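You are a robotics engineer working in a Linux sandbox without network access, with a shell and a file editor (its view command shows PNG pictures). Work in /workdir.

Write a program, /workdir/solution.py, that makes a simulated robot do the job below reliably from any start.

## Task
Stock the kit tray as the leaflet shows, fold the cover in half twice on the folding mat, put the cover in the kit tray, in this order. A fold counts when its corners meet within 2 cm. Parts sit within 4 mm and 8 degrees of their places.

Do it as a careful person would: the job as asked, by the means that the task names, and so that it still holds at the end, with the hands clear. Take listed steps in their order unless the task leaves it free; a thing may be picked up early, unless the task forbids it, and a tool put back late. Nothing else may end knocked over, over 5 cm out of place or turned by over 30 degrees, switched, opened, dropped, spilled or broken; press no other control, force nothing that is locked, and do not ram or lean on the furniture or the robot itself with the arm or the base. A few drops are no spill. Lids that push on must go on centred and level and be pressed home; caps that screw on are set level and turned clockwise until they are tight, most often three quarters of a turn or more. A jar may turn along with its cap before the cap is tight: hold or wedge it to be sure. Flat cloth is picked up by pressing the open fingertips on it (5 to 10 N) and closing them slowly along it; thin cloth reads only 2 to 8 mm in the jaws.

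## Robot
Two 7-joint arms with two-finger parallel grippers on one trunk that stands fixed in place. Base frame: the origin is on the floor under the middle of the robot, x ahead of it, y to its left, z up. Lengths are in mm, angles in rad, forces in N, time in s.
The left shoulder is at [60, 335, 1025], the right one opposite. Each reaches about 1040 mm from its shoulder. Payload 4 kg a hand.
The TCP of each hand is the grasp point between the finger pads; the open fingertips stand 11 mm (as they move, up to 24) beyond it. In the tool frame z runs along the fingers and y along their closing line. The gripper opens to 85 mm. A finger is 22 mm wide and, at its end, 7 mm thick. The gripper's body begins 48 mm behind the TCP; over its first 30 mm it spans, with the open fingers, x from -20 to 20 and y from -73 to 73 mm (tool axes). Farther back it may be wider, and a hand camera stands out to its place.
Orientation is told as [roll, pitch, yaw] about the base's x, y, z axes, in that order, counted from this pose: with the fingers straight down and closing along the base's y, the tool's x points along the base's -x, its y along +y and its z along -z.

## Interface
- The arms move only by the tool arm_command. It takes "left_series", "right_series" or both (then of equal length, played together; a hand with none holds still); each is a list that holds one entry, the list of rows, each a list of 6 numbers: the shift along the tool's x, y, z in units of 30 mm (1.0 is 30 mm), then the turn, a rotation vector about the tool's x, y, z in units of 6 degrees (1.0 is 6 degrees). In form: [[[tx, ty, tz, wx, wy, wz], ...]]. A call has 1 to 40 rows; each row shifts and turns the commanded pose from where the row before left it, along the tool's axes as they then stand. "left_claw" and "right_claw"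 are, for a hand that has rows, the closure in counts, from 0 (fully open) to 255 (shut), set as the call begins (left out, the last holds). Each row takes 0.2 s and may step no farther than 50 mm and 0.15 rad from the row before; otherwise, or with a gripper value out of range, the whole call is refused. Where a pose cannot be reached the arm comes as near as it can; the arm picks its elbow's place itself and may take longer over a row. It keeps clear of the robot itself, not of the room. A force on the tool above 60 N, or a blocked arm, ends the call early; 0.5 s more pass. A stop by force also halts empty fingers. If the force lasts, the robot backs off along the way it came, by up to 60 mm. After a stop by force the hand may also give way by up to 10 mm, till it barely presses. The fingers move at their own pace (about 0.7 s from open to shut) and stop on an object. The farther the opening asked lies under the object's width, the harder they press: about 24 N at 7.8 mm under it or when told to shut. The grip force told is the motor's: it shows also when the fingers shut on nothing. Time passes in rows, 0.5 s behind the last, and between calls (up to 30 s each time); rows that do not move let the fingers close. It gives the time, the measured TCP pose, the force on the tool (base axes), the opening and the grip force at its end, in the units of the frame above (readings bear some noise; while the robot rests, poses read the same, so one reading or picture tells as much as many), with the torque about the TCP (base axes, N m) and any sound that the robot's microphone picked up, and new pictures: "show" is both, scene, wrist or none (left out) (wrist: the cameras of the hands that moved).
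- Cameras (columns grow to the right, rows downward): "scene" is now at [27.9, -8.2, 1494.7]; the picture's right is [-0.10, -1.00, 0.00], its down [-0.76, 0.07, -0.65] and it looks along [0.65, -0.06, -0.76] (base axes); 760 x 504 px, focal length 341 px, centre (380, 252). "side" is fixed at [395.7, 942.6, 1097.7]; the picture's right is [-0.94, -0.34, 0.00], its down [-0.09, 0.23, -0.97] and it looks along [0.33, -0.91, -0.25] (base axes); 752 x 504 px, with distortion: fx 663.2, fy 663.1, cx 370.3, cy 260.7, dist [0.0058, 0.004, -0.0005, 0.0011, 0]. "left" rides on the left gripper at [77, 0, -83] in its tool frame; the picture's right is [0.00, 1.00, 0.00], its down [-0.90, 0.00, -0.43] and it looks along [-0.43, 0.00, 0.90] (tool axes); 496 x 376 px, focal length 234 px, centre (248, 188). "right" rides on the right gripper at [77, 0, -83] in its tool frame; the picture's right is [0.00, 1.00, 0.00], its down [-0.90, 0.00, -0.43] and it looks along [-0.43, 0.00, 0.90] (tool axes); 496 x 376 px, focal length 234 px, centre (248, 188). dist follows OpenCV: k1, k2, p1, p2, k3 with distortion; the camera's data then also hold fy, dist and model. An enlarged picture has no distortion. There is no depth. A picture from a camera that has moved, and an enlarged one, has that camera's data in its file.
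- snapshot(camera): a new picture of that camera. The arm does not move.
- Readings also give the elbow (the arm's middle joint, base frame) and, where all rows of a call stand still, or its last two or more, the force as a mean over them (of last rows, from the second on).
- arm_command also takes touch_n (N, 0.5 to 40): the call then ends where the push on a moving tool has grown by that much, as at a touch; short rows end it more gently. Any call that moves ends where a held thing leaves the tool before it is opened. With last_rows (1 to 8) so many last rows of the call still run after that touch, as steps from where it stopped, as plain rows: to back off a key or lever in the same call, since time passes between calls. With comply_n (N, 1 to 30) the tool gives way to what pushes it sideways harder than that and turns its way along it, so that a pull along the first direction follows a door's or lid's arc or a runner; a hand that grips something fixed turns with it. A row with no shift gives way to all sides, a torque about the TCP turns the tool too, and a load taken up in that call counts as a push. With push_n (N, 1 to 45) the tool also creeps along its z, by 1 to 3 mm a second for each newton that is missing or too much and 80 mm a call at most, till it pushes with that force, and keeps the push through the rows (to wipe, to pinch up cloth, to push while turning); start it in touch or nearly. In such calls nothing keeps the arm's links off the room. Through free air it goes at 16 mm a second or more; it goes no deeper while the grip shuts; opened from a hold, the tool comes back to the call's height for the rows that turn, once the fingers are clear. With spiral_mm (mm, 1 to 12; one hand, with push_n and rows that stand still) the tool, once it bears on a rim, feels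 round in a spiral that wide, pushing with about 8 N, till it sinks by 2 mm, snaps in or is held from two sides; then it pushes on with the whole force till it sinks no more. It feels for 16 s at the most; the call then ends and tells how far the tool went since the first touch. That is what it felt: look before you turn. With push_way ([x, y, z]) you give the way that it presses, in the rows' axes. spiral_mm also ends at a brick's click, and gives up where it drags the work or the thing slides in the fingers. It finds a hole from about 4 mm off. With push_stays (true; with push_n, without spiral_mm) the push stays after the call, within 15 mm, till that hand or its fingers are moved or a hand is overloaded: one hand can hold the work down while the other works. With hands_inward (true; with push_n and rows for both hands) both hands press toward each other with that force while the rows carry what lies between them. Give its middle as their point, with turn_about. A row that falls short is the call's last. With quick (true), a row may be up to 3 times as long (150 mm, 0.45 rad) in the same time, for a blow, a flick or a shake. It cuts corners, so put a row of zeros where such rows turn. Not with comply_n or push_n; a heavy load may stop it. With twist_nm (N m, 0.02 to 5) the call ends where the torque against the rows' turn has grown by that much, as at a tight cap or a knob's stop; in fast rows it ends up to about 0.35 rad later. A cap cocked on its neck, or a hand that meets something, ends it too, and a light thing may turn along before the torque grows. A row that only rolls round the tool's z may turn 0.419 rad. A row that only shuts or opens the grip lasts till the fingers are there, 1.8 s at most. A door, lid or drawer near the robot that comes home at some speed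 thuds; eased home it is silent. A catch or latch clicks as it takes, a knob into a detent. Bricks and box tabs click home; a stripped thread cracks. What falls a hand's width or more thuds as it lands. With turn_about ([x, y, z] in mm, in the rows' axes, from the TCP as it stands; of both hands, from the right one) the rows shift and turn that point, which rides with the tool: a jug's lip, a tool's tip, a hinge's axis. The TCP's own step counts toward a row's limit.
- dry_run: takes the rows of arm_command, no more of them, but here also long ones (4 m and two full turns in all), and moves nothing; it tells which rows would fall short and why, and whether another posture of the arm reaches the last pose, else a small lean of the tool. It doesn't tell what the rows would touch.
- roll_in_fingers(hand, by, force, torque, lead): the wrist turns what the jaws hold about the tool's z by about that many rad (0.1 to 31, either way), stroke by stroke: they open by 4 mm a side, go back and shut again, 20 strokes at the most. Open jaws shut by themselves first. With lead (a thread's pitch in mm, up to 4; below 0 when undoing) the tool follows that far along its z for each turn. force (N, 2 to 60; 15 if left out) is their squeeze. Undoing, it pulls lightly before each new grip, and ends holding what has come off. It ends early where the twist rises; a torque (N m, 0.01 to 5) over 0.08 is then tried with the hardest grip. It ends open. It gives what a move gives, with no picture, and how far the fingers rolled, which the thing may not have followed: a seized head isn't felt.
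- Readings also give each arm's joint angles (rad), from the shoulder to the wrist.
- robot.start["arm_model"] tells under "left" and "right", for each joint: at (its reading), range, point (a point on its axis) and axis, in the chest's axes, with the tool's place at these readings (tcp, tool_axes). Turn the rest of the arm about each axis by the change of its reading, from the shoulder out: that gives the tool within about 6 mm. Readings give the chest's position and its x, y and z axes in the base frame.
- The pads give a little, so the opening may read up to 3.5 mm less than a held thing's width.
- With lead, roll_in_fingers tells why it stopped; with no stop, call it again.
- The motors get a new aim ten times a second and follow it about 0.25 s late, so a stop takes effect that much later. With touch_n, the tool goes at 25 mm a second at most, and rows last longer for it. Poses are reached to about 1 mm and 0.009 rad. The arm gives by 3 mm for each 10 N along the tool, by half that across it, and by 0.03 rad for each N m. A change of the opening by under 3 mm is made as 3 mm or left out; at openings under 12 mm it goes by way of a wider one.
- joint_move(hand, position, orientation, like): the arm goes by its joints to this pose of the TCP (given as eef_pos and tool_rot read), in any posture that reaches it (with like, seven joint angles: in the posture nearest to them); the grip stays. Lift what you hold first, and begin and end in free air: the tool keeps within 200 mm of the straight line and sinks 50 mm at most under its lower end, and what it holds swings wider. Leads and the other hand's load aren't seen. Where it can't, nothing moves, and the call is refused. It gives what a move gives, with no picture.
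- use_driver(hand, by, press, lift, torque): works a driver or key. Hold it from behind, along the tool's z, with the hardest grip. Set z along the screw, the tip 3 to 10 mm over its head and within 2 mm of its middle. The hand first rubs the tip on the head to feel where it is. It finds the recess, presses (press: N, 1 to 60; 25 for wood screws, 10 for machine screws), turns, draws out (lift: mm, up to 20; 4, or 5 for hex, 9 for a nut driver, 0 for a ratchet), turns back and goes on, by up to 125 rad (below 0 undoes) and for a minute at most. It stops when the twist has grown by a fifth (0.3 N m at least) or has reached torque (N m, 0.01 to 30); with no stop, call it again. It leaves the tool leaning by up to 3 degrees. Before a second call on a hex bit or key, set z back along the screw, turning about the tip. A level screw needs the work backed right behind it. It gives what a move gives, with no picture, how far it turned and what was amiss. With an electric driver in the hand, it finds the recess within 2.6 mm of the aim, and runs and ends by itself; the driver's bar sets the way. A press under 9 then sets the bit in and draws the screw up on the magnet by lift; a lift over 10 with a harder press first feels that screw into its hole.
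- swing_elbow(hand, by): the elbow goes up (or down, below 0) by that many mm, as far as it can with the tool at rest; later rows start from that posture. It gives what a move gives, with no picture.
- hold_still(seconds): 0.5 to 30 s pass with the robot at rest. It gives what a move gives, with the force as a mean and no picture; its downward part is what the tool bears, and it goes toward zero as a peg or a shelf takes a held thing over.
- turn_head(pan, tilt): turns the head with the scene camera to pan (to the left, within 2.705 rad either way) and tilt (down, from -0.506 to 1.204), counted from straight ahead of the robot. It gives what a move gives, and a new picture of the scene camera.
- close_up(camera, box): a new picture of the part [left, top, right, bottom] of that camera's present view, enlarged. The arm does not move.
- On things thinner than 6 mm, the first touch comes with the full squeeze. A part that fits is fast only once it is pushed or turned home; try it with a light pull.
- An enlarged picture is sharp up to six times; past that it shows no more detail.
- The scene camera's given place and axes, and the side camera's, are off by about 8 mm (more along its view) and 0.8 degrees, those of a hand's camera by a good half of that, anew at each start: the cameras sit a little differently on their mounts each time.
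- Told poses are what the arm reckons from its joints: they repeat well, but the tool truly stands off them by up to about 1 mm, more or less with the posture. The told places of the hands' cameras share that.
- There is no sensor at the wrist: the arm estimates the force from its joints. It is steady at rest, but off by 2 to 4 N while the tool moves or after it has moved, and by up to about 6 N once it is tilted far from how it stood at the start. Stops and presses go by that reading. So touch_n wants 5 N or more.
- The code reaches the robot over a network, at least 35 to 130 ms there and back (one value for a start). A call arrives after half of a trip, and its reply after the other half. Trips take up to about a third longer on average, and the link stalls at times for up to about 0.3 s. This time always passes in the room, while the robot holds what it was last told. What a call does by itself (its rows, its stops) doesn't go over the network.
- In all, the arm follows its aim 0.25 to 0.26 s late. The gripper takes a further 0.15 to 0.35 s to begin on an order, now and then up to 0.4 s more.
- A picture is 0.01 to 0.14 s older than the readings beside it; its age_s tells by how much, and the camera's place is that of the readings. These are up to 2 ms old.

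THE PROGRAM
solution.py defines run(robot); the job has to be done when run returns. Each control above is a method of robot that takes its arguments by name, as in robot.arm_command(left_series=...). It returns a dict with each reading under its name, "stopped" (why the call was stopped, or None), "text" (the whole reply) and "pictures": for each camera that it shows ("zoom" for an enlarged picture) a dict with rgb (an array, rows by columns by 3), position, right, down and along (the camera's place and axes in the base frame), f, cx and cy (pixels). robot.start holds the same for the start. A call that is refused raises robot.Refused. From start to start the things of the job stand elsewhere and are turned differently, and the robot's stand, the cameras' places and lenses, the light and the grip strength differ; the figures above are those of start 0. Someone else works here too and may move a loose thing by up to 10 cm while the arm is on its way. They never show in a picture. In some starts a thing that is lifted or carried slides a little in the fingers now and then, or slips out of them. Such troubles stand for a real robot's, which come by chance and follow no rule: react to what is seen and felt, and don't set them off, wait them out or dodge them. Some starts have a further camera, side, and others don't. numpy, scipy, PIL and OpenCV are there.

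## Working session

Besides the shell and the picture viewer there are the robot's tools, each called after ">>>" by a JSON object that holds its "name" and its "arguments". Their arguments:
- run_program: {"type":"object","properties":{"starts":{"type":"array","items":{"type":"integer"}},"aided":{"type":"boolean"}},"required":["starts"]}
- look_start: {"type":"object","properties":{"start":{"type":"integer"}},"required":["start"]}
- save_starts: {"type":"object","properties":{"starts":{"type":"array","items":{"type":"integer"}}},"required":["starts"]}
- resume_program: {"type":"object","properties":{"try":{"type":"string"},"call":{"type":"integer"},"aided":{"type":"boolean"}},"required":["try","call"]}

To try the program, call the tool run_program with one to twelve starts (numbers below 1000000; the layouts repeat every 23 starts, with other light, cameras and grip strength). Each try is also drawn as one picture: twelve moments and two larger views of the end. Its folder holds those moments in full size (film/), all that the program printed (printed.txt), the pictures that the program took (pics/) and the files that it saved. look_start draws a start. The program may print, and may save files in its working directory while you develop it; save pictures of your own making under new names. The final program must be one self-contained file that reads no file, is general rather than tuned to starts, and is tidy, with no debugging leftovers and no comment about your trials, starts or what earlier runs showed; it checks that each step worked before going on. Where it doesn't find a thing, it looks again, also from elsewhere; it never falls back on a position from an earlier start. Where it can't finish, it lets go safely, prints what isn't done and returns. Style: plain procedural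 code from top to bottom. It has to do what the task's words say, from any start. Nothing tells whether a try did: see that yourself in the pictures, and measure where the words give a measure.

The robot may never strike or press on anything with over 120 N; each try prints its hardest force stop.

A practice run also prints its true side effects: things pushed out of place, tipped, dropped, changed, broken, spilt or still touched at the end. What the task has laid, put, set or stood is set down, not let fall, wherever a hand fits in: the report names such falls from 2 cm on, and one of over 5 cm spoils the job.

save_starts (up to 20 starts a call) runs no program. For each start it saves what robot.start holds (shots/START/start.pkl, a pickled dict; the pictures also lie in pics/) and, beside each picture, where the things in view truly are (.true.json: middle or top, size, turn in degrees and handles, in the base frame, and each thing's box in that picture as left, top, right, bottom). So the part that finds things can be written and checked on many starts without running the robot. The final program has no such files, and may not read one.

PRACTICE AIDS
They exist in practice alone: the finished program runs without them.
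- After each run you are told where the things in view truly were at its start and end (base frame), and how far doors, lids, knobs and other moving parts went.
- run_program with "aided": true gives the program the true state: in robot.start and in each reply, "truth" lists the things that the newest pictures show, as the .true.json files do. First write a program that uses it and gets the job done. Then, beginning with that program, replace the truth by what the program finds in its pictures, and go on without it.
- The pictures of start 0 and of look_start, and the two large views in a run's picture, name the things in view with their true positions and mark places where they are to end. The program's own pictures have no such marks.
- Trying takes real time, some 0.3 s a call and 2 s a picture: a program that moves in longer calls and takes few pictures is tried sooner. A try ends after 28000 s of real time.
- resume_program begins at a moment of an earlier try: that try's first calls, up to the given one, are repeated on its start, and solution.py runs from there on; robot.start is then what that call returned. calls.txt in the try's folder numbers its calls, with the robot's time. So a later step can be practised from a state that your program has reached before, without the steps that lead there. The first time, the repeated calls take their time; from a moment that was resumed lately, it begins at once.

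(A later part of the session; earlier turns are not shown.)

```bash
cd /workdir/dev; cat stock.py rescue.py main.py
```

```text
def hand_points(pose, width):
    """Points on the outside of the fingers, the wrist and the hand camera."""
    tip, half = tip_length(width), width / 2
    knuckle = np.clip(half + 35, 64, 73)
    points = [(x, half + y, z) for z in np.arange(tip, tip - 38, -6) for x in (-11, 0, 11) for y in (0, 4, 7.5)]
    points += [(x, half + 13.5, z) for z in np.arange(tip - 6, tip - 38, -6) for x in (-8, 0, 8)]
    points += [(a * x, y, z) for z in (tip - 39, -35, -48, -78) for a in (-1, 0, 1)
               for x, y in ((20, half + 2), (20, half + 18), (14, min(knuckle, half + 34 - z - 25)))]
    points += [(x, -y, z) for x, y, z in points]
    points += [(*radius * heading(angle), z) for z, radius in ((-80, 38), (-115, 40), (-150, 47), (-200, 47), (-310, 52))
               for angle in np.arange(0, 6.2, 0.4)]
    points += [(x, y, z) for x in (60, 80, 98) for y in (-16, 0, 16) for z in (-60, -105)]
    return pose[:3] + np.array(points) @ axes(pose).T


def gap_to(points, kind, frame, foot=0.0):
    width, height, _ = PARTS[kind]
    if kind == "box":
        beside = outside(frame, vec(width, BOX_LENGTH), points)
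    else:
        beside = np.linalg.norm(points[:, :2] - frame[:2], axis=1) - width / 2
    return np.maximum(beside, points[:, 2] - room["table"] - foot - height).min()


def clearance(pose, width, others):
    """The least gap between the hand and the wall, the table, the tray, its kit and the other parts."""
    points = hand_points(pose, width)
    beside = (np.abs(base_to_local(room["tray"], points)[:, None] - TRAY_BLOCKS[:, :2]) - TRAY_BLOCKS[:, 2:4]).max(-1)
    gaps = [np.maximum(beside, points[:, 2:] - room["table"] - TRAY_BLOCKS[:, 4]).min(),
            points[:, 1].min() - room["wall"], points[:, 2].min() - room["table"] + 3]
    gaps += [gap_to(points, kind, place_in_tray(y), TRAY_FLOOR + foot) for kind, y, foot in room["stocked"]]
    return min(gaps + [gap_to(points, *part) for part in others])


def place_in_tray(y):
    return np.r_[local_to_base(room["tray"], (PEG_ROW, y)), room["tray"][2] + np.pi / 2]


def grasp_pose(kind, place, foot, yaw, lean, width):
    """The pose whose fingertips hold a part that stands on this level."""
    height = PARTS[kind][2] + tip_length(width) * np.cos(lean) + 5 * abs(lean)
    return np.r_[place[:2], foot + height, yaw, -lean * heading(yaw)]


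def plan_grasp(kind, frame, others, near):
    """Yaw, lean, width across the jaws and opening of the best grasp: clear, upright and near the given yaw."""
    if kind == "box":
        ways = [(wrap(frame[2], np.pi / 2) - quarter * np.pi / 2) for quarter in range(5)]
        ways = [(yaw, BOX_LENGTH if abs(np.cos(yaw - frame[2])) > 0.5 else PARTS[kind][0]) for yaw in ways]
    else:
        ways = [(yaw, PARTS[kind][0]) for yaw in -np.pi / 12 * np.arange(2, 21)]
    best = (np.inf, None)
    for lean in (0, 0.1, -0.1, 0.2, -0.2, 0.3, 0.45, 0.6):
        for (yaw, width), spare in ((way, spare) for way in ways if -5.4 < way[0] < -0.1 for spare in (18, 10)):
            cost = 25 * abs(lean) + abs(yaw - near) - 0.2 * spare + 12 * (width == BOX_LENGTH)
            pose, jaws = grasp_pose(kind, frame, room["table"], yaw, lean, width), min(width + spare, 85)
            if cost < best[0] and within_reach("right", shifted(pose, z=70)):
                cost += 2 * max(7 - clearance(pose, jaws, others), 0)
                best = min(best, (cost, (yaw, lean, width, jaws)), key=lambda entry: entry[0])
    return best[1]


def placing_yaw(kind, y, foot, lean):
    width, floor = PARTS[kind][0], room["table"] + TRAY_FLOOR + foot
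    yaws = room["tray"][2] - (vec(np.pi) if kind == "box" else np.arange(0.6, 5.3, 0.05))
    return max(yaws, key=lambda yaw: min(clearance(grasp_pose(kind, place_in_tray(y), floor, yaw, lean, width), width + 7,
                                                   room["parts"]), 5) - 0.4 * abs(yaw + 2.3))


def check_tray(robot, yaw):
    """Measure the tray with the hand turned as it will be when placing, so that the camera's error cancels."""
    pose = over_tray(*(vec(-50, 0) + 50 * heading(yaw)), 160, yaw, 0.3)
    if not move(robot, {"right": pose}, rest=2, grip={"right": 85}):
        return False
    tray = fit_rim([snap(robot, "right")], room["tray"], TRAY_SIZE, room["table"] + TRAY_RIM, True)
    LOG('tray', room["tray"], tray)
    if tray is not None:
        room["tray"] = tray
    return tray is not None


def spot_part(picture, kind, frame, radius):
    """The part's frame if the picture shows it within this distance of where it is expected."""
    level = room["table"] + PARTS[kind][1]
    if kind == "box":
        found = find_box([picture], level)
    else:
        grid = lattice(frame[:2] - 50, frame[:2] + 50, 2.0)
        scores = round_scores(picture, kind, grid, level) * (np.linalg.norm(grid - frame[:2], axis=-1) < radius)
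        hole = hole_in(picture, at_level(grid[peak(scores)], level)) if scores.max() > 0.25 else None
        found = None if hole is None else np.r_[hole[0][:2], 0]
    return found if found is not None and norm(found[:2] - frame[:2]) < radius else None


def rise(robot, height):
    """Go straight up, and only then back from the wall and from the limit of the arm's reach."""
    pose = here("right")
    top = shifted(pose, z=max(room["table"] + height - pose[2], 0))
    top = shifted(top, x=0 if within_reach("right", top) else -25, y=max(0, room["wall"] + 100 - pose[1]))
    return move(robot, {"right": [shifted(pose, z=min(70, top[2] - pose[2])), top]})


def approach(robot, pose, jaws):
    """Bring the open hand to 70 mm over a grasp; it turns only where it is well clear of the wall."""
    high = shifted(pose, y=max(0, room["wall"] + 150 - pose[1]), z=110)
    return move(robot, {"right": [shifted(high, x=0 if within_reach("right", high) else -25), shifted(pose, z=70)]},
                rest=2, grip={"right": jaws})


def close_on(robot, pose, width, jaws):
    move(robot, {"right": pose}, step=10, touch_n=8)
    if now["stopped"]:
        return False
    stay(robot, ["right"], 4, grip={"right": 0})
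    if abs(opening("right") - width) < 6:
        return True
    stay(robot, ["right"], 3, grip={"right": jaws})
    return False


def pick_part(robot, part, yaw, lean, width, jaws):
    """Grip a part that stands on the table, looking twice on the way down in case it has been moved."""
    kind, frame = part
    top = room["table"] + PARTS[kind][1]
    if not approach(robot, grasp_pose(kind, frame, room["table"], yaw, lean, width), jaws):
        return False
    for radius in (10, 5):
        found = spot_part(snap(robot, "right"), kind, frame, radius)
        LOG('spot', found)
        if found is None:
            return False
        yaw += wrap(found[2] - frame[2], np.pi)
        frame, pose = found, grasp_pose(kind, found, room["table"], yaw, lean, width)
        if radius == 10:
            move(robot, {"right": shifted(pose, z=top + 10 + tip_length(jaws) - pose[2])}, rest=2)
    if not close_on(robot, pose, width, jaws):
        return False
    room["parts"] = [other for other in room["parts"] if other is not part]
    place, tool = measured("right")
    room["held"] = dict(kind=kind, width=width, lean=lean, top=tool.T @ (at_level(frame, top) - place), hole=None,
                        axes=tool.T @ turn(UP * (here("right")[3] + np.pi / 2 * (width != BOX_LENGTH))))
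    check_hold(robot)
    return True


def check_hold(robot):
    """Measure where the held part's top is in the tool's axes; False if the part is gone or askew."""
    held = room["held"]
    if abs(opening("right") - held["width"]) > 6:
        return False
    place, tool = measured("right")
    top, lie, picture = place + tool @ held["top"], tool @ held["axes"], snap(robot, "right")
    if held["kind"] == "box":
        outline = body_outline(picture, is_red)
        if outline is None:
            return False
        fit = least_squares(lambda s: box_misses(picture, outline, top + tool @ s[:3], turn(tool[:, 1] * s[3]) @ lie),
                            np.zeros(4), loss="soft_l1", x_scale=[1, 1, 1, 0.03])
        LOG('hold box', held["top"], fit.x, np.percentile(np.abs(fit.fun), 80))
        held["top"] = held["top"] + fit.x[:3]
        return abs(fit.x[3]) < 0.12
    picture = zoom_on(robot, "right", picture, top + lattice((-22, -22), (23, 23), 44) @ lie[:, :2].T)
    hole = hole_in(picture, top, 12, lie)
    if hole is None:
        LOG('hold none')
        return False
    held["hole"] = held["hole"] or hole[1:]
    scale, squeeze = held["hole"][0] / hole[1], hole[2] / hole[1] * held["hole"][0] / held["hole"][1]
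    LOG('hold', held["top"], 'level', tool.T @ (hole[0] - place), 'scale %.3f squeeze %.3f' % (scale, squeeze), np.array(hole[1:]))
    if norm(hole[0] - top) > 1 or abs(scale - 1) > 0.02:
        top = picture["position"] + (hole[0] - picture["position"]) * scale
    else:
        top = hole[0]
    held["top"] = tool.T @ (top - place)
    return abs(squeeze - 1) < 0.1


def holding_at(place, foot, yaw):
    """The pose that puts the held part's foot on this level over the place."""
    held = room["held"]
    pose = np.r_[place[:2], foot + PARTS[held["kind"]][1], yaw, -held["lean"] * heading(yaw)]
    pose[:3] -= axes(pose) @ held["top"]
    return pose


def carry_to(robot, place, yaw):
    """Carry the held part over the place, no higher than it takes to clear what stands on the way."""
    start, turned = here("right"), here("right")[3]
    way = np.linspace(start[:2], place[:2], 20)
    things = [(frame, PARTS[kind][1]) for kind, frame in room["parts"]]
    things += [(place_in_tray(y), TRAY_FLOOR + foot + PARTS[kind][1]) for kind, y, foot in room["stocked"]]
    tops = [top for frame, top in things if np.linalg.norm(way - frame[:2], axis=1).min() < 80]
    foot = room["table"] + max(tops + [PEG_TOP]) + 9
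    origin = start[:3] + axes(start) @ room["held"]["top"]
    route = [holding_at(origin, foot, turned), holding_at(place, foot, yaw)]
    if start[1] < room["wall"] + 130:
        route.insert(1, holding_at(vec(origin[0], room["wall"] + 130), foot, turned))
    return move(robot, {"right": route}, step=28, rest=1)


def let_go(robot):
    stay(robot, ["right"], 3, grip={"right": min(max(opening("right"), room["held"]["width"]) + 6.5, 85)})
    room["held"] = None
    rise(robot, 140)


def seat_part(robot, y, foot, yaw):
    """Carry the held part to its place in the tray and slide it home. True if it got there, or slipped down there."""
    place, floor = place_in_tray(y), room["table"] + TRAY_FLOOR + foot
    entry = room["table"] + (TRAY_RIM if room["held"]["kind"] == "box" else PEG_TOP)
    if not (carry_to(robot, place, yaw) and check_hold(robot)):
        return False
    seat = holding_at(place, floor, yaw)
    if not move(robot, {"right": holding_at(place, entry + 4, yaw)}, step=20, rest=1):
        return False
    move(robot, {"right": shifted(seat, z=-6)}, step=5, touch_n=7)
    if opening("right") < room["held"]["width"] - 4:
        return True
    if here("right")[2] > seat[2] + 10:
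        stay(robot, ["right"], 3, push_n=10, spiral_mm=5, push_way=(axes(seat).T @ -UP).tolist())
    LOG('seated', here("right") - seat)
    return here("right")[2] < seat[2] + 10


def stock_part(robot, kind, y, foot):
    near = placing_yaw(kind, y, foot, 0)
    plans = [(part, plan_grasp(*part, [other for other in room["parts"] if other is not part], near))
             for part in room["parts"] if part[0] == kind]
    plans = sorted(((part, plan) for part, plan in plans if plan is not None), key=lambda entry: abs(entry[1][1]))
    if not plans:
        return False
    part, plan = plans[0]
    LOG('plan', part, np.array(plan))
    if not (check_tray(robot, placing_yaw(kind, y, foot, plan[1])) and pick_part(robot, part, *plan)):
        return False
    return plan[2] != BOX_LENGTH and seat_part(robot, y, foot, placing_yaw(kind, y, foot, plan[1]))


def label_is_upright(pictures, middle, frame):
    """Whether the large word on the box's sides stands over the small print, counted along the frame's z."""
    face, heights, white = lattice((-28, -19), (28.1, 19.1), 1.0), np.arange(-19, 20), 1e-9 + np.zeros(39)
    for picture, side in ((picture, side) for picture in pictures for side in (-1, 1)):
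        facing = side * frame[:, 0] @ unit(picture["position"] - middle)
        rgb = colours_at(picture, middle + side * PARTS["box"][0] / 2 * frame[:, 0] + face @ frame[:, 1:].T)
        if facing > 0.3 and is_red(rgb).mean() > 0.4:
            redness = tint(rgb, 0, 1)
            white += facing * np.clip(np.percentile(redness, 70) - redness - 0.05, 0, 1).mean(0)
    LOG('label', np.int32(white / white.max() * 9))
    return np.convolve(white, np.ones(11), "same").argmax() > 19


def known_parts():
    """Kind and middle of each part that is known to stand on the table or in the tray."""
    return ([(kind, at_level(frame, room["table"] + PARTS[kind][1] / 2)) for kind, frame in room["parts"]]
            + [(kind, at_level(place_in_tray(y), room["table"] + TRAY_FLOOR + foot + PARTS[kind][1] / 2)) for kind, y, foot in room["stocked"]])


def block(frame, size, height):
    corners = local_to_base(frame, (lattice((0, 0), (2, 2), 1).reshape(-1, 2) - 0.5) * size)
    return np.r_[at_level(corners, room["table"]), at_level(corners, room["table"] + height)]


def blacked(picture, solids):
    """The picture with the solids that these sets of points span painted black."""
    rgb = picture["rgb"].copy()
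    for points in solids:
        cv2.fillConvexPoly(rgb, pixel_hull(picture, points), (0, 0, 0))
    return dict(picture, rgb=rgb)


def showing_only(picture, kind):
    """The picture without the things that have the colour of this kind of part, but are known to be something else."""
    hidden = [middle + solid(name, (-2, -1)) for name, middle in known_parts() if name != "box"] * (kind in ("coil", "reel"))
    hidden += [block(room["mat"], MAT_SIZE + 8, 40)] * (kind != "box") + [block(room["tray"], TRAY_SIZE + 6, TRAY_RIM + 1)] * (kind == "reel")
    ground = on_level(picture, lattice((0, 0), picture["rgb"].shape[:2], 1)[..., ::-1], room["table"])
    on_table = (ground[..., 0] > room["mat"][0] - MAT_SIZE[0] / 2 - 12) & (ground[..., 1] > room["wall"] + 7)
    return blacked(dict(picture, rgb=picture["rgb"] * (on_table | (kind == "box"))[..., None]), hidden)


def fit_fallen(pictures, kind, near):
    """Middle and axes of a part, however it lies, from its outlines in the pictures, or None."""
    def misses(state, frame):
        points = state[:3] + solid(kind, (2, 2.5) if kind == "spool" else (0, 0)) @ (turn(state[3:]) @ frame).T
        overlaps = np.concatenate([hull_misses(picture, outline, points) for picture, outline in seen])
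        return np.r_[np.minimum(overlaps, 0.4 * overlaps), state[3:]]

    colour, pictures = dict(spool=is_thread, coil=is_webbing, reel=is_pale, box=is_red)[kind], [showing_only(picture, kind) for picture in pictures]
    if near is None:
        grid = lattice((room["tray"][0] - 290, room["wall"]), room["tray"][:2] + (150, 290), 3.0)
        votes = sum(colour(plan_view(picture, grid, room["table"] + 25)) for picture in pictures)
        near = grid[peak(cv2.GaussianBlur(np.float32(votes) ** 2, (0, 0), 3))]
    seen = [(picture, body_outline(picture, colour, block(np.r_[near[:2], 0], 110, 60))) for picture in pictures]
    seen = [(picture, outline) for picture, outline in seen
            if outline is not None and outline.min() > 1 and (outline.max(0) < np.array(picture["rgb"].shape[1::-1]) - 2).all()]
    if len(seen) < 2:
        return None
    start = np.r_[np.median([on_level(picture, outline.mean(0), room["table"] + 25) for picture, outline in seen], axis=0), 0, 0, 0]
    frames = [turn(UP * yaw) @ turn(tip) for yaw in np.arange(4) * np.pi / 4 for tip in np.pi / 2 * np.diag([1, 1, 0])]
    fit, frame = min(((least_squares(misses, start, args=(frame,), loss="cauchy", f_scale=1.5, x_scale=[1] * 3 + [0.03] * 3, max_nfev=30), frame)
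                      for frame in frames), key=lambda entry: entry[0].cost)
    LOG('fallen fit', len(seen), np.percentile(np.abs(fit.fun), [50, 80]))
    middle, frame = fit.x[:3], turn(fit.x[3:]) @ frame
    if np.median(np.abs(fit.fun)) > 1.6 or not 0 < middle[2] - room["table"] < 90:
        return None
    upright = label_is_upright(pictures, middle, frame) if kind == "box" else frame[2, 2] > 0
    return middle, frame if upright else frame * [1, -1, -1]


def find_stray_reel(pictures):
    """Middle and axes of a reel in the tray, which only its hole tells from the pale floor, or None."""
    grid, levels = lattice(room["tray"][:2] - 190, room["tray"][:2] + 190, 2.0), room["table"] + np.arange(26, 80, 4)
    scores = np.array([np.sort([round_scores(picture, "reel", grid, level, 0) for picture in pictures], axis=0)[:-1].sum(0) for level in levels])
    tops = [middle + UP * PARTS[kind][1] / 2 for kind, middle in known_parts()]
    while scores.max() > 0.7:
        level, row, column = peak(scores)
        top = at_level(grid[row, column], levels[level])
        holes = [hole_in(picture, top) for picture in pictures if all(norm(project(picture, top) - project(picture, other)) > 12 for other in tops)]
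        LOG('stray', top, round(scores.max(), 2), [hole and np.round(hole[1:], 1).tolist() for hole in holes])
        if sum(hole is not None and abs(hole[1] - HOLE) + abs(hole[2] - HOLE) < 1.6 for hole in holes) > 1:
            return top - UP * PARTS["reel"][1] / 2, np.eye(3)
        scores[:, np.linalg.norm(grid - top[:2], axis=-1) < 12] = 0
    return None


def find_fallen(pictures, kind, near=None):
    """A part that is not among the known ones, looked for around the place, or on all the table about the tray."""
    return fit_fallen(pictures, kind, near) or (find_stray_reel(pictures) if kind == "reel" else None)


def pitched(place, yaw, lean):
    return np.r_[place, yaw, -lean * heading(yaw)]


def ways_to_grip(kind, frame):
    """For each level line that the jaws can close along: yaw, width, and the axis to be stood upright or level."""
    width, height, _ = PARTS[kind]
    if kind == "box":
        lines = [(frame[:, 0], width, 2), (frame[:, 1], BOX_LENGTH, 2), (frame[:, 2], height, 0)]
    elif abs(frame[2, 2]) < 0.97:
        lines = [(unit(np.cross(UP, frame[:, 2])), width, 2)]
    else:
        lines = [(np.r_[heading(angle), 0], width, 2) for angle in np.arange(12) * np.pi / 12]
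    return [(yaw, width, axis) for line, width, axis in lines if abs(line[2]) < 0.6
            for yaw in bearing(line) + np.pi * np.arange(-3.5, 1) if -6 < yaw < 0]


def plan_rescue(kind, middle, frame):
    """Grip, opening, width and the lean at which the part is then put down: upright if that can be done at once."""
    best = np.inf, None
    for yaw, width, axis in ways_to_grip(kind, frame):
        tilt = np.arctan2(frame[:2, axis] @ heading(yaw), frame[2, axis])
        for lean, along, depth, spare in product((0, 0.3, -0.3, -0.6, -0.75, 0.8, 0.95), (0, -9, 9, -18, 18), (6, 0, -6), (18, 9)):
            if abs(along) > 9 * (kind in ("spool", "box")) * (1 + (abs(lean) < 0.4)):
                continue
            jaws = min(width + spare, 85)
            pose = pitched(middle + np.r_[along * heading(yaw), -depth], yaw, lean)
            pose[:3] -= (tip_length(width) - 8) * axes(pose)[:, 2]
            for quarters in range(-2, 3):
                last = lean - tilt + quarters * np.pi / 2
                askew = (abs(quarters) if kind == "box" else quarters % 2) if axis == 2 else 1.2
                cost = (20 * askew + 3 * abs(lean) + 3 * abs(last) + 0.3 * abs(along) + 0.4 * (6 - depth) - 0.3 * spare
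                        + 0.5 * abs(yaw + 2.6) + 2 * CHANCE.random())
                if -0.85 < last < 1 and cost < best[0] and within_reach("right", pose) and within_reach("right", shifted(pose, z=90)):
                    cost += 10 * max(4 - min(clearance(pose, gap, room["parts"]) for gap in (jaws, width)), 0)
                    best = min(best, (cost, (pose, jaws, width, last)), key=lambda entry: entry[0])
    LOG('rescue plan', best, best[1] and clearance(best[1][0], best[1][1], room['parts']))
    return best[1]


def free_spots():
    return local_to_base(room["tray"], [(-225, y) for y in range(-160, 240, 30)] + [(x, 215) for x in (-160, -120, -60)])


def rescue(robot, kind, middle):
    """Take up a part that has fallen, from wherever it lies, and put it on a free spot, turned toward upright."""
    views = []
    for x, y, lean in ((-110, 0, 0.3), (-20, -45, 0.1), (-20, 45, 0.1), (20, 0, -0.1)):
        pose = pitched(at_level((middle[0] + x, max(middle[1] + y, room["wall"] + 110)), room["table"] + 170), -np.pi, lean)
        move(robot, {"right": pose}, rest=2, grip={"right": 85})
        views.append(snap(robot, "right"))
    found = find_fallen(views, kind, middle)
    LOG('fallen', kind, found and (found[0], found[1][:, 2]), [(t['centre'], t['yaw'], t['tilt']) for t in _D['all'] or [] if t['name'].endswith(kind)])
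    plan = found and plan_rescue(kind, *found)
    if not plan or not approach(robot, plan[0], plan[1]):
        return
    (middle, frame), (pose, jaws, width, lean) = found, plan
    move(robot, {"right": pose}, step=8, touch_n=7)
    stay(robot, ["right"], 4, grip={"right": 0})
    if abs(opening("right") - width) < 10:
        place, tool = measured("right")
        put_down(robot, kind, tool.T @ (middle - place) * [1, 0, 1], tool.T @ frame, lean)
    stay(robot, ["right"], 3, grip={"right": min(max(opening("right") + 10, jaws * (opening("right") < 5)), 85)})
    rise(robot, 170)


def put_down(robot, kind, middle, frame, lean):
    """Lower a held part, whose middle and axes are given in the tool's, onto the best free spot."""
    options = []
    for spot, yaw in product(free_spots(), -np.pi / 6 * np.arange(1, 12)):
        pose = pitched(at_level(spot, room["table"]), yaw, lean)
        lie = axes(pose) @ frame
        pose[:3] += UP * (solid(kind) @ lie[2]).max() - axes(pose) @ middle
        handy = lie[:2, 2] @ (-0.4, 0.9)
        if within_reach("right", pose) and within_reach("right", shifted(pose, z=90)):
            space = min([norm(spot - other[:2]) for _, other in room["parts"]] + [110])
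            options.append((space / 4 + 3 * min(clearance(pose, opening("right") + 10, room["parts"]), 8) - abs(yaw - here("right")[3])
                            - norm(spot - here("right")[:2]) / 60 + 12 * (handy if kind == "box" else abs(handy)), pose))
    pose = max(options, key=lambda option: option[0])[1]
    high = room["table"] + 135
    lifted = shifted(here("right"), z=max(high - here("right")[2], 30))
    route = [lifted, shifted(lifted, y=max(0, room["wall"] + 150 - lifted[1])), shifted(pose, z=high - pose[2]), shifted(pose, z=18)]
    if move(robot, {"right": route}, step=28, rest=1):
        move(robot, {"right": shifted(pose, z=-14)}, step=4, touch_n=6)


def sits_in_place(robot, kind, y, foot):
    """Look at a part that has been let go in the tray."""
    place, level = place_in_tray(y), room["table"] + TRAY_FLOOR + foot + PARTS[kind][1]
    move(robot, {"right": over_tray(PEG_ROW - 60, y, 170, -np.pi, 0.1)}, rest=2, grip={"right": 85})
    picture = snap(robot, "right")
    if kind == "box":
        found = find_box([picture], level)
        LOG('C sits', kind, None if found is None else found - place)
        return found is not None and norm(found[:2] - place[:2]) < 8 and abs(wrap(found[2] - place[2], np.pi)) < 0.15
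    ring = at_level(place[:2] + (PARTS[kind][0] / 2 - 6) * heading(np.arange(36) * np.pi / 18).T, level)
    LOG('C sits', kind, foot, (is_webbing if kind == "coil" else is_pale)(colours_at(picture, ring[None])).mean())
    return (is_webbing if kind == "coil" else is_pale)(colours_at(picture, ring[None])).mean() > 0.6


def is_missing(kind):
    return sum(part[0] == kind for part in room["parts"] + room["stocked"]) < sum(step[0] == kind for step in KIT)


def empty_hand(robot):
    """Put down the part that the right hand still holds, if any, and lift the hand clear."""
    stay(robot, ["right"], 2)
    held = room["held"]
    if held and opening("right") > 15:
        put_down(robot, held["kind"], held["top"] - held["axes"][:, 2] * PARTS[held["kind"]][1] / 2, held["axes"], held["lean"])
    if held:
        let_go(robot)
    rise(robot, 150)


def stock_tray(robot):
    for kind, y, foot in KIT:
        for attempt in range(9):
            TAG(kind, y, foot, attempt)
            if stock_part(robot, kind, y, foot):
                let_go(robot)
                if sits_in_place(robot, kind, y, foot):
                    room["stocked"].append((kind, y, foot))
                    break
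            empty_hand(robot)
            views = look_again(robot, 300 - 50 * (attempt % 2))
            for _ in range(3):
                fallen = is_missing(kind) and find_fallen(views, kind)
                if not fallen:
                    break
                rescue(robot, kind, fallen[0])
                views = look_again(robot, 300)
        else:
            raise RuntimeError("the %s could not be put into the tray" % kind)


def begin(robot):
    note(robot.start)
    room.update(arm_model=robot.start["arm_model"], wall=-560.0, stocked=[], held=None,
                error={camera: np.zeros(6) for camera in CAMERAS}, gain={camera: np.ones(3) for camera in CAMERAS})


def stand_down(robot):
    """Let go of whatever is still held, and take the hands clear."""
    if room["held"]:
        empty_hand(robot)
    give_up_hold(robot)
    park(robot)


def run(robot):
    robot = Spy(robot)
    begin(robot)
    steps = [(survey, "finding the things"), (stock_tray, "stocking the kit tray"), (pack_cover, "folding the cover and putting it in the tray")]
    for index, (step, _) in enumerate(steps):
        try:
            step(robot)
            LOG('ROOM', {k: v for k, v in room.items() if k not in ('arm_model', 'scene')})
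        except (RuntimeError, robot.Refused) as trouble:
            LOG('C not done', trouble)
            print("Not done: %s; %s." % (", ".join(name for _, name in steps[index:]), trouble))
            break
    if "mat" in room:
        stand_down(robot)
    C(robot, 'final', 'none')
```

```bash
cd /workdir/dev; cat fold.py
```

```text
def lip_pose(x, y, z, jaws):
    """The right hand pointing at the table's edge, with the end of its lower pad at this height over the table."""
    pose = vec(x, y, room["table"] + z, -np.pi / 2, CLAMP_LEAN, 0)
    pose[:3] += jaws / 2 * vec(np.cos(CLAMP_LEAN), 0, np.sin(CLAMP_LEAN)) - tip_length(jaws) * axes(pose)[:, 2]
    return pose


def come_to_edge(robot, x, y):
    route = [lip_pose(x - 20, max(y - 150, -30), 120, CLAMP), lip_pose(x - 10, y, 20, CLAMP), lip_pose(x, y, -26, CLAMP)]
    return move(robot, {"right": route}, grip={"right": CLAMP}, rest=1)


def feel_edge(robot):
    """Find the table's near edge by touching it until two touches agree."""
    near, y = room["mat"][0] - MAT_SIZE[0] / 2, max(room["mat"][1] - 100, 90)
    touches = [near - 50]
    come_to_edge(robot, near - 60, y)
    while len(touches) < 3 or abs(touches[-1] - touches[-2]) > 2.5:
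        move(robot, {"right": lip_pose(touches[-1] - 10, y, -26, CLAMP)}, rest=1)
        if len(touches) > 7 or move(robot, {"right": lip_pose(near + 10, y, -26, CLAMP)}, step=4, touch_n=5):
            raise RuntimeError("the table's edge was not found")
        touches.append(here("right")[0] - lip_pose(0, y, -26, CLAMP)[0])
    room["edge"] = touches[-1]
    LOG('C edge', touches)
    move(robot, {"right": [lip_pose(near - 70, y, -26, CLAMP), lip_pose(near - 80, y - 50, 120, CLAMP), parked("right")]})


def ends_along(picture, place, way, reach):
    """Where the cover begins and ends on the line through the place, counted along its bearing."""
    grid = lattice((-reach, -8), (reach + 0.1, 8.1), 0.5)
    run = grid[is_cover(plan_view(picture, local_to_base(np.r_[place, way], grid), mat_top() + 2)).mean(1) > 0.5, 0, 0]
    LOG('C along', place, round(way, 2), run[[0, -1]] if len(run) else None)
    return run[[0, -1]] if len(run) else vec(0, 0)


def middle_along(picture, place, way, length):
    first, last = ends_along(picture, place, way, length / 2 + 45)
    return (first + last) / 2 if abs(last - first - length) < 25 else None


def first_lines(view):
    """In each row of a plan view, the index at which the top layer ends: at a fine line or with the cloth."""
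    shade = cv2.GaussianBlur(np.log(np.ascontiguousarray(view).sum(-1) + 10), (0, 0), 0.8, sigmaY=3)
    sharp = np.abs(shade - cv2.GaussianBlur(shade, (0, 1), 2))
    return np.argmax((sharp > 0.008 + 4 * np.median(sharp)) | ~is_cover(view), axis=1)


def near_edges(picture, frame, low, high):
    """The x at which the top layer, and that at which the whole cover, ends toward the robot in this box of the frame."""
    grid = lattice(low, high, 0.4)[::-1].transpose(1, 0, 2)
    view = plan_view(picture, local_to_base(frame, grid), mat_top() + 1.5)
    return grid[0, 0, 0] - 0.4 * np.median([first_lines(view), np.argmin(is_cover(view), axis=1)], axis=1)


def loose_tips(picture, frame):
    """The corners that show in the packet's outline near the frame's origin, in that frame."""
    outline = cover_outline(picture, frame[:2] - 80, frame[:2] + 80)
    if outline is None:
        return np.zeros((1, 2))
    outline = base_to_local(frame, outline)
    inward = outline @ (1, -1)
    return outline[(inward == minimum_filter1d(inward, 7, mode="wrap")) & (inward < inward.min() + 32)]


def look_from_beyond(robot, hand, frame):
    """An enlarged picture of the cover's edge at the frame's origin, from the side to which the frame's y points."""
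    pose = np.r_[at_level(local_to_base(frame, (-40, 75)), mat_top() + 200), home_yaw(hand) + np.pi / 2 + frame[2], 0, 0]
    move(robot, {hand: shifted(pose, *-axes(pose) @ HAND_CAMERA)}, rest=2, grip={hand: 85})
    region = at_level(local_to_base(frame, lattice((-45, -85), (96, 46), 10)), mat_top())
    return zoom_on(robot, hand, snap(robot, hand), region)


def first_fold(robot, corners):
    """Lift the cover by the middles of its sides, so that it hangs in halves, and draw it up over the table's edge."""
    depth = COVER_SIZE[0]
    across, ahead = unit(corners[2:].mean(0) - corners[:2].mean(0)), bearing(corners[1:3].mean(0) - corners[[0, 3]].mean(0))
    spots = {"left": corners[2:].mean(0) - 22 * across, "right": corners[:2].mean(0) + 22 * across}
    poses = {hand: pinch_pose(hand, spot, ahead) for hand, spot in spots.items()}
    if any(pose is None for pose in poses.values()):
        return False
    move(robot, {hand: shifted(pose, z=depth / 2 - 15) for hand, pose in poses.items()}, rest=2, grip={hand: PINCH for hand in HANDS})
    for hand, side in zip(HANDS, (1, -1)):
        off = middle_along(snap(robot, hand), spots[hand] - 14 * side * across, ahead, depth)
        if off is None:
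            return False
        poses[hand][:2] += (off - 1) * heading(ahead)
    if not all(pinch_flat(robot, hand, pose) for hand, pose in poses.items()):
        return False
    points, yaws = {hand: pinch_point(hand)[:2] for hand in HANDS}, {hand: here(hand)[3] for hand in HANDS}
    width, high, end = norm(points["left"] - points["right"]), depth / 2 + 35, depth / 2 - 31

    def abreast(*route):
        return {hand: [(room["edge"] + x, room["mat"][1] + side * width / 2, height, yaws[hand] - ahead) for x, height in route]
                for hand, side in zip(HANDS, (1, -1))}

    if not (carry_cloth(robot, {hand: [(*points[hand], height, yaws[hand]) for height in (100, high)] for hand in HANDS}, step=20)
            and carry_cloth(robot, abreast((-51, high), (-51, 110)), step=25)
            and carry_cloth(robot, abreast((39, 60), (end - 21, 24), (end, 12)), step=20)):
        return False
    stay(robot, HANDS, 3, grip={hand: 30 for hand in HANDS})
    carry_cloth(robot, abreast((end, 100)))
    return True


def halves_meet(robot, corners, limit):
    """Whether the strip's top layer comes as far as the lower one at both its ends."""
    picture = look_at_mat(robot)[0]
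    ends = [near_edges(picture, np.r_[place, 0], (-25, -18), (50, 18)) for place in (corners[0] + (0, 32), corners[3] - (0, 32))]
    LOG('C halves', [round(top - whole) for top, whole in ends])
    return all(top - whole < limit - 5 for top, whole in ends)


def top_lead(robot, frame):
    """How far the packet's upper half reaches past the lower one at the loose corners; below 0 if it falls short."""
    picture = look_at_mat(robot)[0]
    tips = loose_tips(picture, frame)
    right, left = tips[np.argmin(tips[:, 1])], tips[np.argmax(tips[:, 1])]
    top = near_edges(picture, frame, right - (12, 34), (max(left[0], right[0]) + 22, right[1] - 12))[0]
    return (left - right).mean() * (1 if top - right[0] > max((left - right)[0] / 2, 7) else -1)


def clamp_overhang(robot, y):
    """Take both layers where they stand out over the table's edge: one finger under them, one over them."""
    x = room["edge"] - 1
    if not (come_to_edge(robot, x - 30, y)
            and move(robot, {"right": [lip_pose(x + dx, y, z, CLAMP) for dx, z in ((0, -26), (0, 9), (4, 11))]}, step=8)):
        return False
    for jaws in (40, 26, 13, 0):
        move(robot, {"right": lip_pose(x + 4, y, 11, jaws)}, grip={"right": jaws}, rest=1)
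    stay(robot, ["right"], 1)
    return opening("right") > 1.6


def second_fold(robot, corners):
    """Lift the strip by the middles of its long sides, draw it up over the table's edge and steer its fold toward the tray.

    The right hand's roll shifts one half against the other, so the strip is laid anew until its corners meet.
    """
    length, along = COVER_SIZE[1], bearing(corners[2:].mean(0) - corners[:2].mean(0))
    near, far = vec(room["edge"] + 15, corners[[0, 3], 1].mean()), corners[1:3].mean(0) - vec(26, 0)
    if not move(robot, {"left": shifted(pinch_pose("left", far, along), z=length / 2 - 20)}, rest=2, grip={"left": PINCH}):
        return False
    picture = snap(robot, "left")
    offs = [middle_along(picture, place, along, length) for place in (near, far)]
    crease = ends_along(picture, far, 0, 60)[1]
    if None in offs or abs(crease - 26) > 20:
        return False
    far += (crease - 26, offs[1] + 4)
    if not (clamp_overhang(robot, near[1] + offs[0] + 16) and pinch_flat(robot, "left", pinch_pose("left", far, along))):
        return False
    left, right, yaw = pinch_point("left"), pinch_point("right"), here("left")[3]
    (x, y, _), half, quarter = (left + right) / 2, (left - right)[0] / 2, np.pi / 2

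    def carry(*route, step=15):
        goals = {"left": [], "right": []}
        for x, y, height, way, roll in route:
            goals["left"].append(held_at("left", vec(x, y) + half * heading(way), height, yaw + way))
            pose = np.r_[vec(x, y) - half * heading(way), mat_top() + height + 2, way - quarter - roll, (1.0 if roll else 1.25) * heading(way)]
            goals["right"].append(shifted(pose, *-tip_length(0) * axes(pose)[:, 2]))
        return all(pose is not None for pose in goals["left"]) and move(robot, goals, step=step) and all(map(grips_cloth, HANDS))

    edge, lane, high, roll = room["edge"], min(room["mat"][1] + 90, 290), length / 2 + 14, 0.35
    goal = vec(room["tray"][0] + 9 - 0.3 * max(room["mat"][1] - 170, 0), room["mat"][1] - 218)
    lift = (x, y, 20, 0, 0), (x + 30, y, 120, 0, 0)
    for attempt in range(3):
        bend = [(goal[0] - 110 + 110 * np.sin(way), lane - 110 + 110 * np.cos(way), 14, quarter - way, roll) for way in np.linspace(0, quarter, 7)]
        if not (carry(*lift, (x + 40, y, high, 0, 0), step=20)
                and carry((x + 20, lane, high, quarter / 3, 0), (x - 30, lane, high, quarter * 2 / 3, 0), (edge - 52, lane, high, quarter, 0),
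                          (edge - 52, lane, 70, quarter, 0), step=25)
                and carry((edge + 23, lane, 35, quarter, roll / 2), (edge + 83, lane, 16, quarter, roll), bend[0])
                and carry(*bend[1:])
                and carry((*goal, 14, 0, roll))):
            return False
        lead = top_lead(robot, np.r_[goal + (-92, 180), 0])
        DELTA('laid %d roll %.2f lead %.0f' % (attempt, roll, lead))
        if -11 < lead < 12:
            break
        lift = (*goal + (-20, 38), 70, 0, roll / 2), (*goal + (-90, 138), 160, 0, 0)
        roll = np.clip(roll + lead / 55, 0.1, 1.2)
    stay(robot, HANDS, 3, grip={"left": 30, "right": 14})
    poses = {hand: here(hand) for hand in HANDS}
    move(robot, {"left": [shifted(poses["left"], z=25), shifted(poses["left"], z=100)],
                 "right": [shifted(poses["right"], x=-30, z=10), shifted(poses["right"], x=-60, z=100)]}, step=12)
    return True


def corners_in(picture, frame):
    """In the packet's frame: the top layer's corner, and the corners of lower layers that stand out beyond it."""
    tips = loose_tips(picture, frame)
    top = outer = tips[np.argmin(tips @ (1, -1))]
    for _ in range(3):
        grid = lattice((top[0] + 4, outer[1] - 42), (top[0] + 28, outer[1] + 30), 0.4)
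        y = outer[1] - 42 + 0.4 * np.median(first_lines(plan_view(picture, local_to_base(frame, grid), mat_top() + 1.5)))
        top = vec(near_edges(picture, frame, (outer[0] - 30, y - 18), (outer[0] + 28, y - 2))[0], y)
    lower = tips[np.linalg.norm(tips - top, axis=1) > 5]
    return top, lower if len(lower) else tips


def span_of(points):
    return np.linalg.norm(points[:, None] - points, axis=-1).max()


def pull_top(robot, hand, frame, spot, way):
    """Pinch up the top layer at a spot of the packet's frame, and put it down again farther along this way."""
    if pinch_top(robot, hand, frame, spot):
        DELTA('top pinch %.1f' % opening(hand))
        one_layer = opening(hand) < 4
        lifted, shift = shifted(here(hand), z=12), local_to_base(frame, way * one_layer + (0, 2)) - frame[:2]
        move(robot, {hand: [lifted, shifted(lifted, *shift), shifted(lifted, *shift, -6)]}, step=6, rest=1)
    stay(robot, [hand], 3, grip={hand: 30})
    move(robot, {hand: shifted(here(hand), z=90)}, step=20)


def match_corners(robot, hand, corners, limit):
    """Draw the top layer's corner onto the lower ones; gives how far apart the corners that show then lie."""
    frame = corner_frame(corners)
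    for attempt in range(4):
        top, lower = corners_in(look_from_beyond(robot, hand, frame), frame)
        gap, way = span_of(np.r_[[top], lower]), vec(lower[:, 0].mean() + 2, lower[:, 1].max() - 2) - top
        LOG('C view', '#%d' % _D['n'], True, hand, frame.tolist(), (-40, 75), 200, 0, _D.get('idx'))
        LOG('C corners', top, lower.round().tolist(), 'way', way, 'est %.1f' % gap)
        DELTA('seen')
        matched = way[1] < 5.5 and gap < max(16, span_of(lower) + 2)
        if matched or attempt == 3 or span_of(lower) > limit or way[0] < -16 - 6 * attempt:
            return gap
        pull_top(robot, hand, frame, top + (46, -56), way)


def pinch_fold(robot, corners, inset):
    """Pinch along the middle of the last fold, which gathers all layers."""
    frame, fold = corner_frame(corners), vec(corners[:, 0].mean(), corners[:2, 1].mean())
    inward = heading(frame[2] + np.pi / 2)
    poses = [pinch_pose("right", fold + inset * inward, frame[2] - change) for change in np.arange(0, 0.8, 0.05)]
    pose = next((pose for pose in poses if pose is not None and norm(pose[4:]) < 0.55), None)
    if pose is None or not move(robot, {"right": shifted(pose, z=90)}, rest=2, grip={"right": PINCH}):
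        return False
    pose = shifted(pose, *inward * ends_along(snap(robot, "right"), fold, bearing(inward), 40)[0])
    move(robot, {"right": shifted(pose, z=40)})
    move(robot, {"right": shifted(pose, z=10)}, step=5, touch_n=7)
    return press_and_close(robot, "right")


def draw_into_bay(robot):
    """Draw the packet, held low by its fold, over the rim into the tray's large bay."""
    rim, start = TRAY_SIZE[1] / 2, here("right")
    x, y = base_to_local(room["tray"], pinch_point("right"))
    stations = [(0.25, rim + 65, 34), (0.2, rim + 35, 42), (0.1, rim - 30, 42), (0, rim - 110, 25), (0, -62, 16), (0, -82, 14)]
    route = [(*local_to_base(room["tray"], (BAY - 4 + over * (BAY - 4 - x), along)), height, start[3])
             for over, along, height in stations if along < max(y - 25, -70)]
    if move(robot, {"right": shifted(start, z=12)}, step=8):
        carry_cloth(robot, {"right": route}, step=15)


def see_packet(robot):
    """The cover's outline anywhere between the mat and the tray, seen from the right hand, or None."""
    move(robot, {"right": over_tray(-90, 100, 330, -np.pi, 0.3)}, rest=2, grip={"right": 85})
    picture = blacked(snap(robot, "right"), [middle + solid(kind, (-2, 0)) for kind, middle in known_parts()])
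    return cover_outline(picture, room["tray"][:2] - 220, room["mat"][:2] + MAT_SIZE / 2)


def stow_cover(robot, corners):
    """Bring the packet into the tray; gives its corners there, or None if it has come apart or will not go in."""
    bay = np.r_[local_to_base(room["tray"], (BAY, 0)), room["tray"][2]]
    for attempt in range(6):
        TAG('stow', attempt)
        if pinch_fold(robot, corners, 9 + 3 * (attempt % 3)):
            DELTA('pinched')
            draw_into_bay(robot)
        stay(robot, ["right"], 3, grip={"right": 26 if grips_cloth("right") else PINCH})
        rise(robot, 150)
        outline = see_packet(robot)
        DELTA('end')
        C(robot, 'end', 'none')
        if outline is None or not is_rectangle(outline, COVER_SIZE / 2):
            break
        LOG('C bay', outside(bay, BAY_SIZE, outline).max())
        corners = corners_of(outline)
        if outside(bay, BAY_SIZE, outline).max() < 6:
            return corners
    return None


def fetch_back(robot):
    """If the cover has left the mat for the tray, lift it out by its top layer and bring it back."""
    for attempt in range(3):
        outline = see_packet(robot)
        if outline is None or outside(room["mat"], MAT_SIZE, outline.mean(0)) < 0:
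            return
        TAG('fetch', attempt)
        frame = corner_frame(corners_of(outline))
        if pinch_top(robot, "right", frame, base_to_local(frame, outline.mean(0)) * (0.65 + 0.2 * attempt)):
            carry_cloth(robot, {"right": [(*pinch_point("right")[:2], 120, here("right")[3])]}, step=15)
        give_up_hold(robot)


def fold_cover(robot, limit):
    """Spread the cover and fold it twice; gives the packet's corners, or None if it has to be done again."""
    corners = spread_cover(robot)
    C(robot, 'flat')
    MARK()
    TAG('fold 1')
    if not first_fold(robot, corners):
        return None
    outline = see_cover(robot)
    C(robot, 'strip')
    TAG('fold 2')
    corners = corners_of(outline)
    if not (is_rectangle(outline, COVER_SIZE / (2, 1)) and halves_meet(robot, corners, limit) and second_fold(robot, corners)):
        return None
    outline = see_cover(robot)
    C(robot, 'packet')
    TAG('match')
    if not (is_rectangle(outline, COVER_SIZE / 2) and match_corners(robot, "left", corners_of(outline), limit) < limit):
        return None
    outline = see_cover(robot)
    C(robot, 'tidy')
    return corners_of(outline) if is_rectangle(outline, COVER_SIZE / 2) else None


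def pack_cover(robot):
    """Fold the cover and stow it, all over again and a little less fussily each time that its corners do not meet."""
    park(robot)
    feel_edge(robot)
    room["scene"] = developed("scene", face_head(robot, room["mat"][:2] - vec(0, 100)))
    LOG('ROOM', {k: v for k, v in room.items() if k not in ('arm_model', 'scene')})
    for attempt, limit in enumerate(FOLD_LIMITS):
        if attempt:
            LOG('C again')
            give_up_hold(robot)
            fetch_back(robot)
        corners = fold_cover(robot, limit)
        corners = None if corners is None else stow_cover(robot, corners)
        if corners is not None and match_corners(robot, "right", corners, limit) < min(limit, 20):
            return
    raise RuntimeError("the cover's corners could not be made to meet")
```

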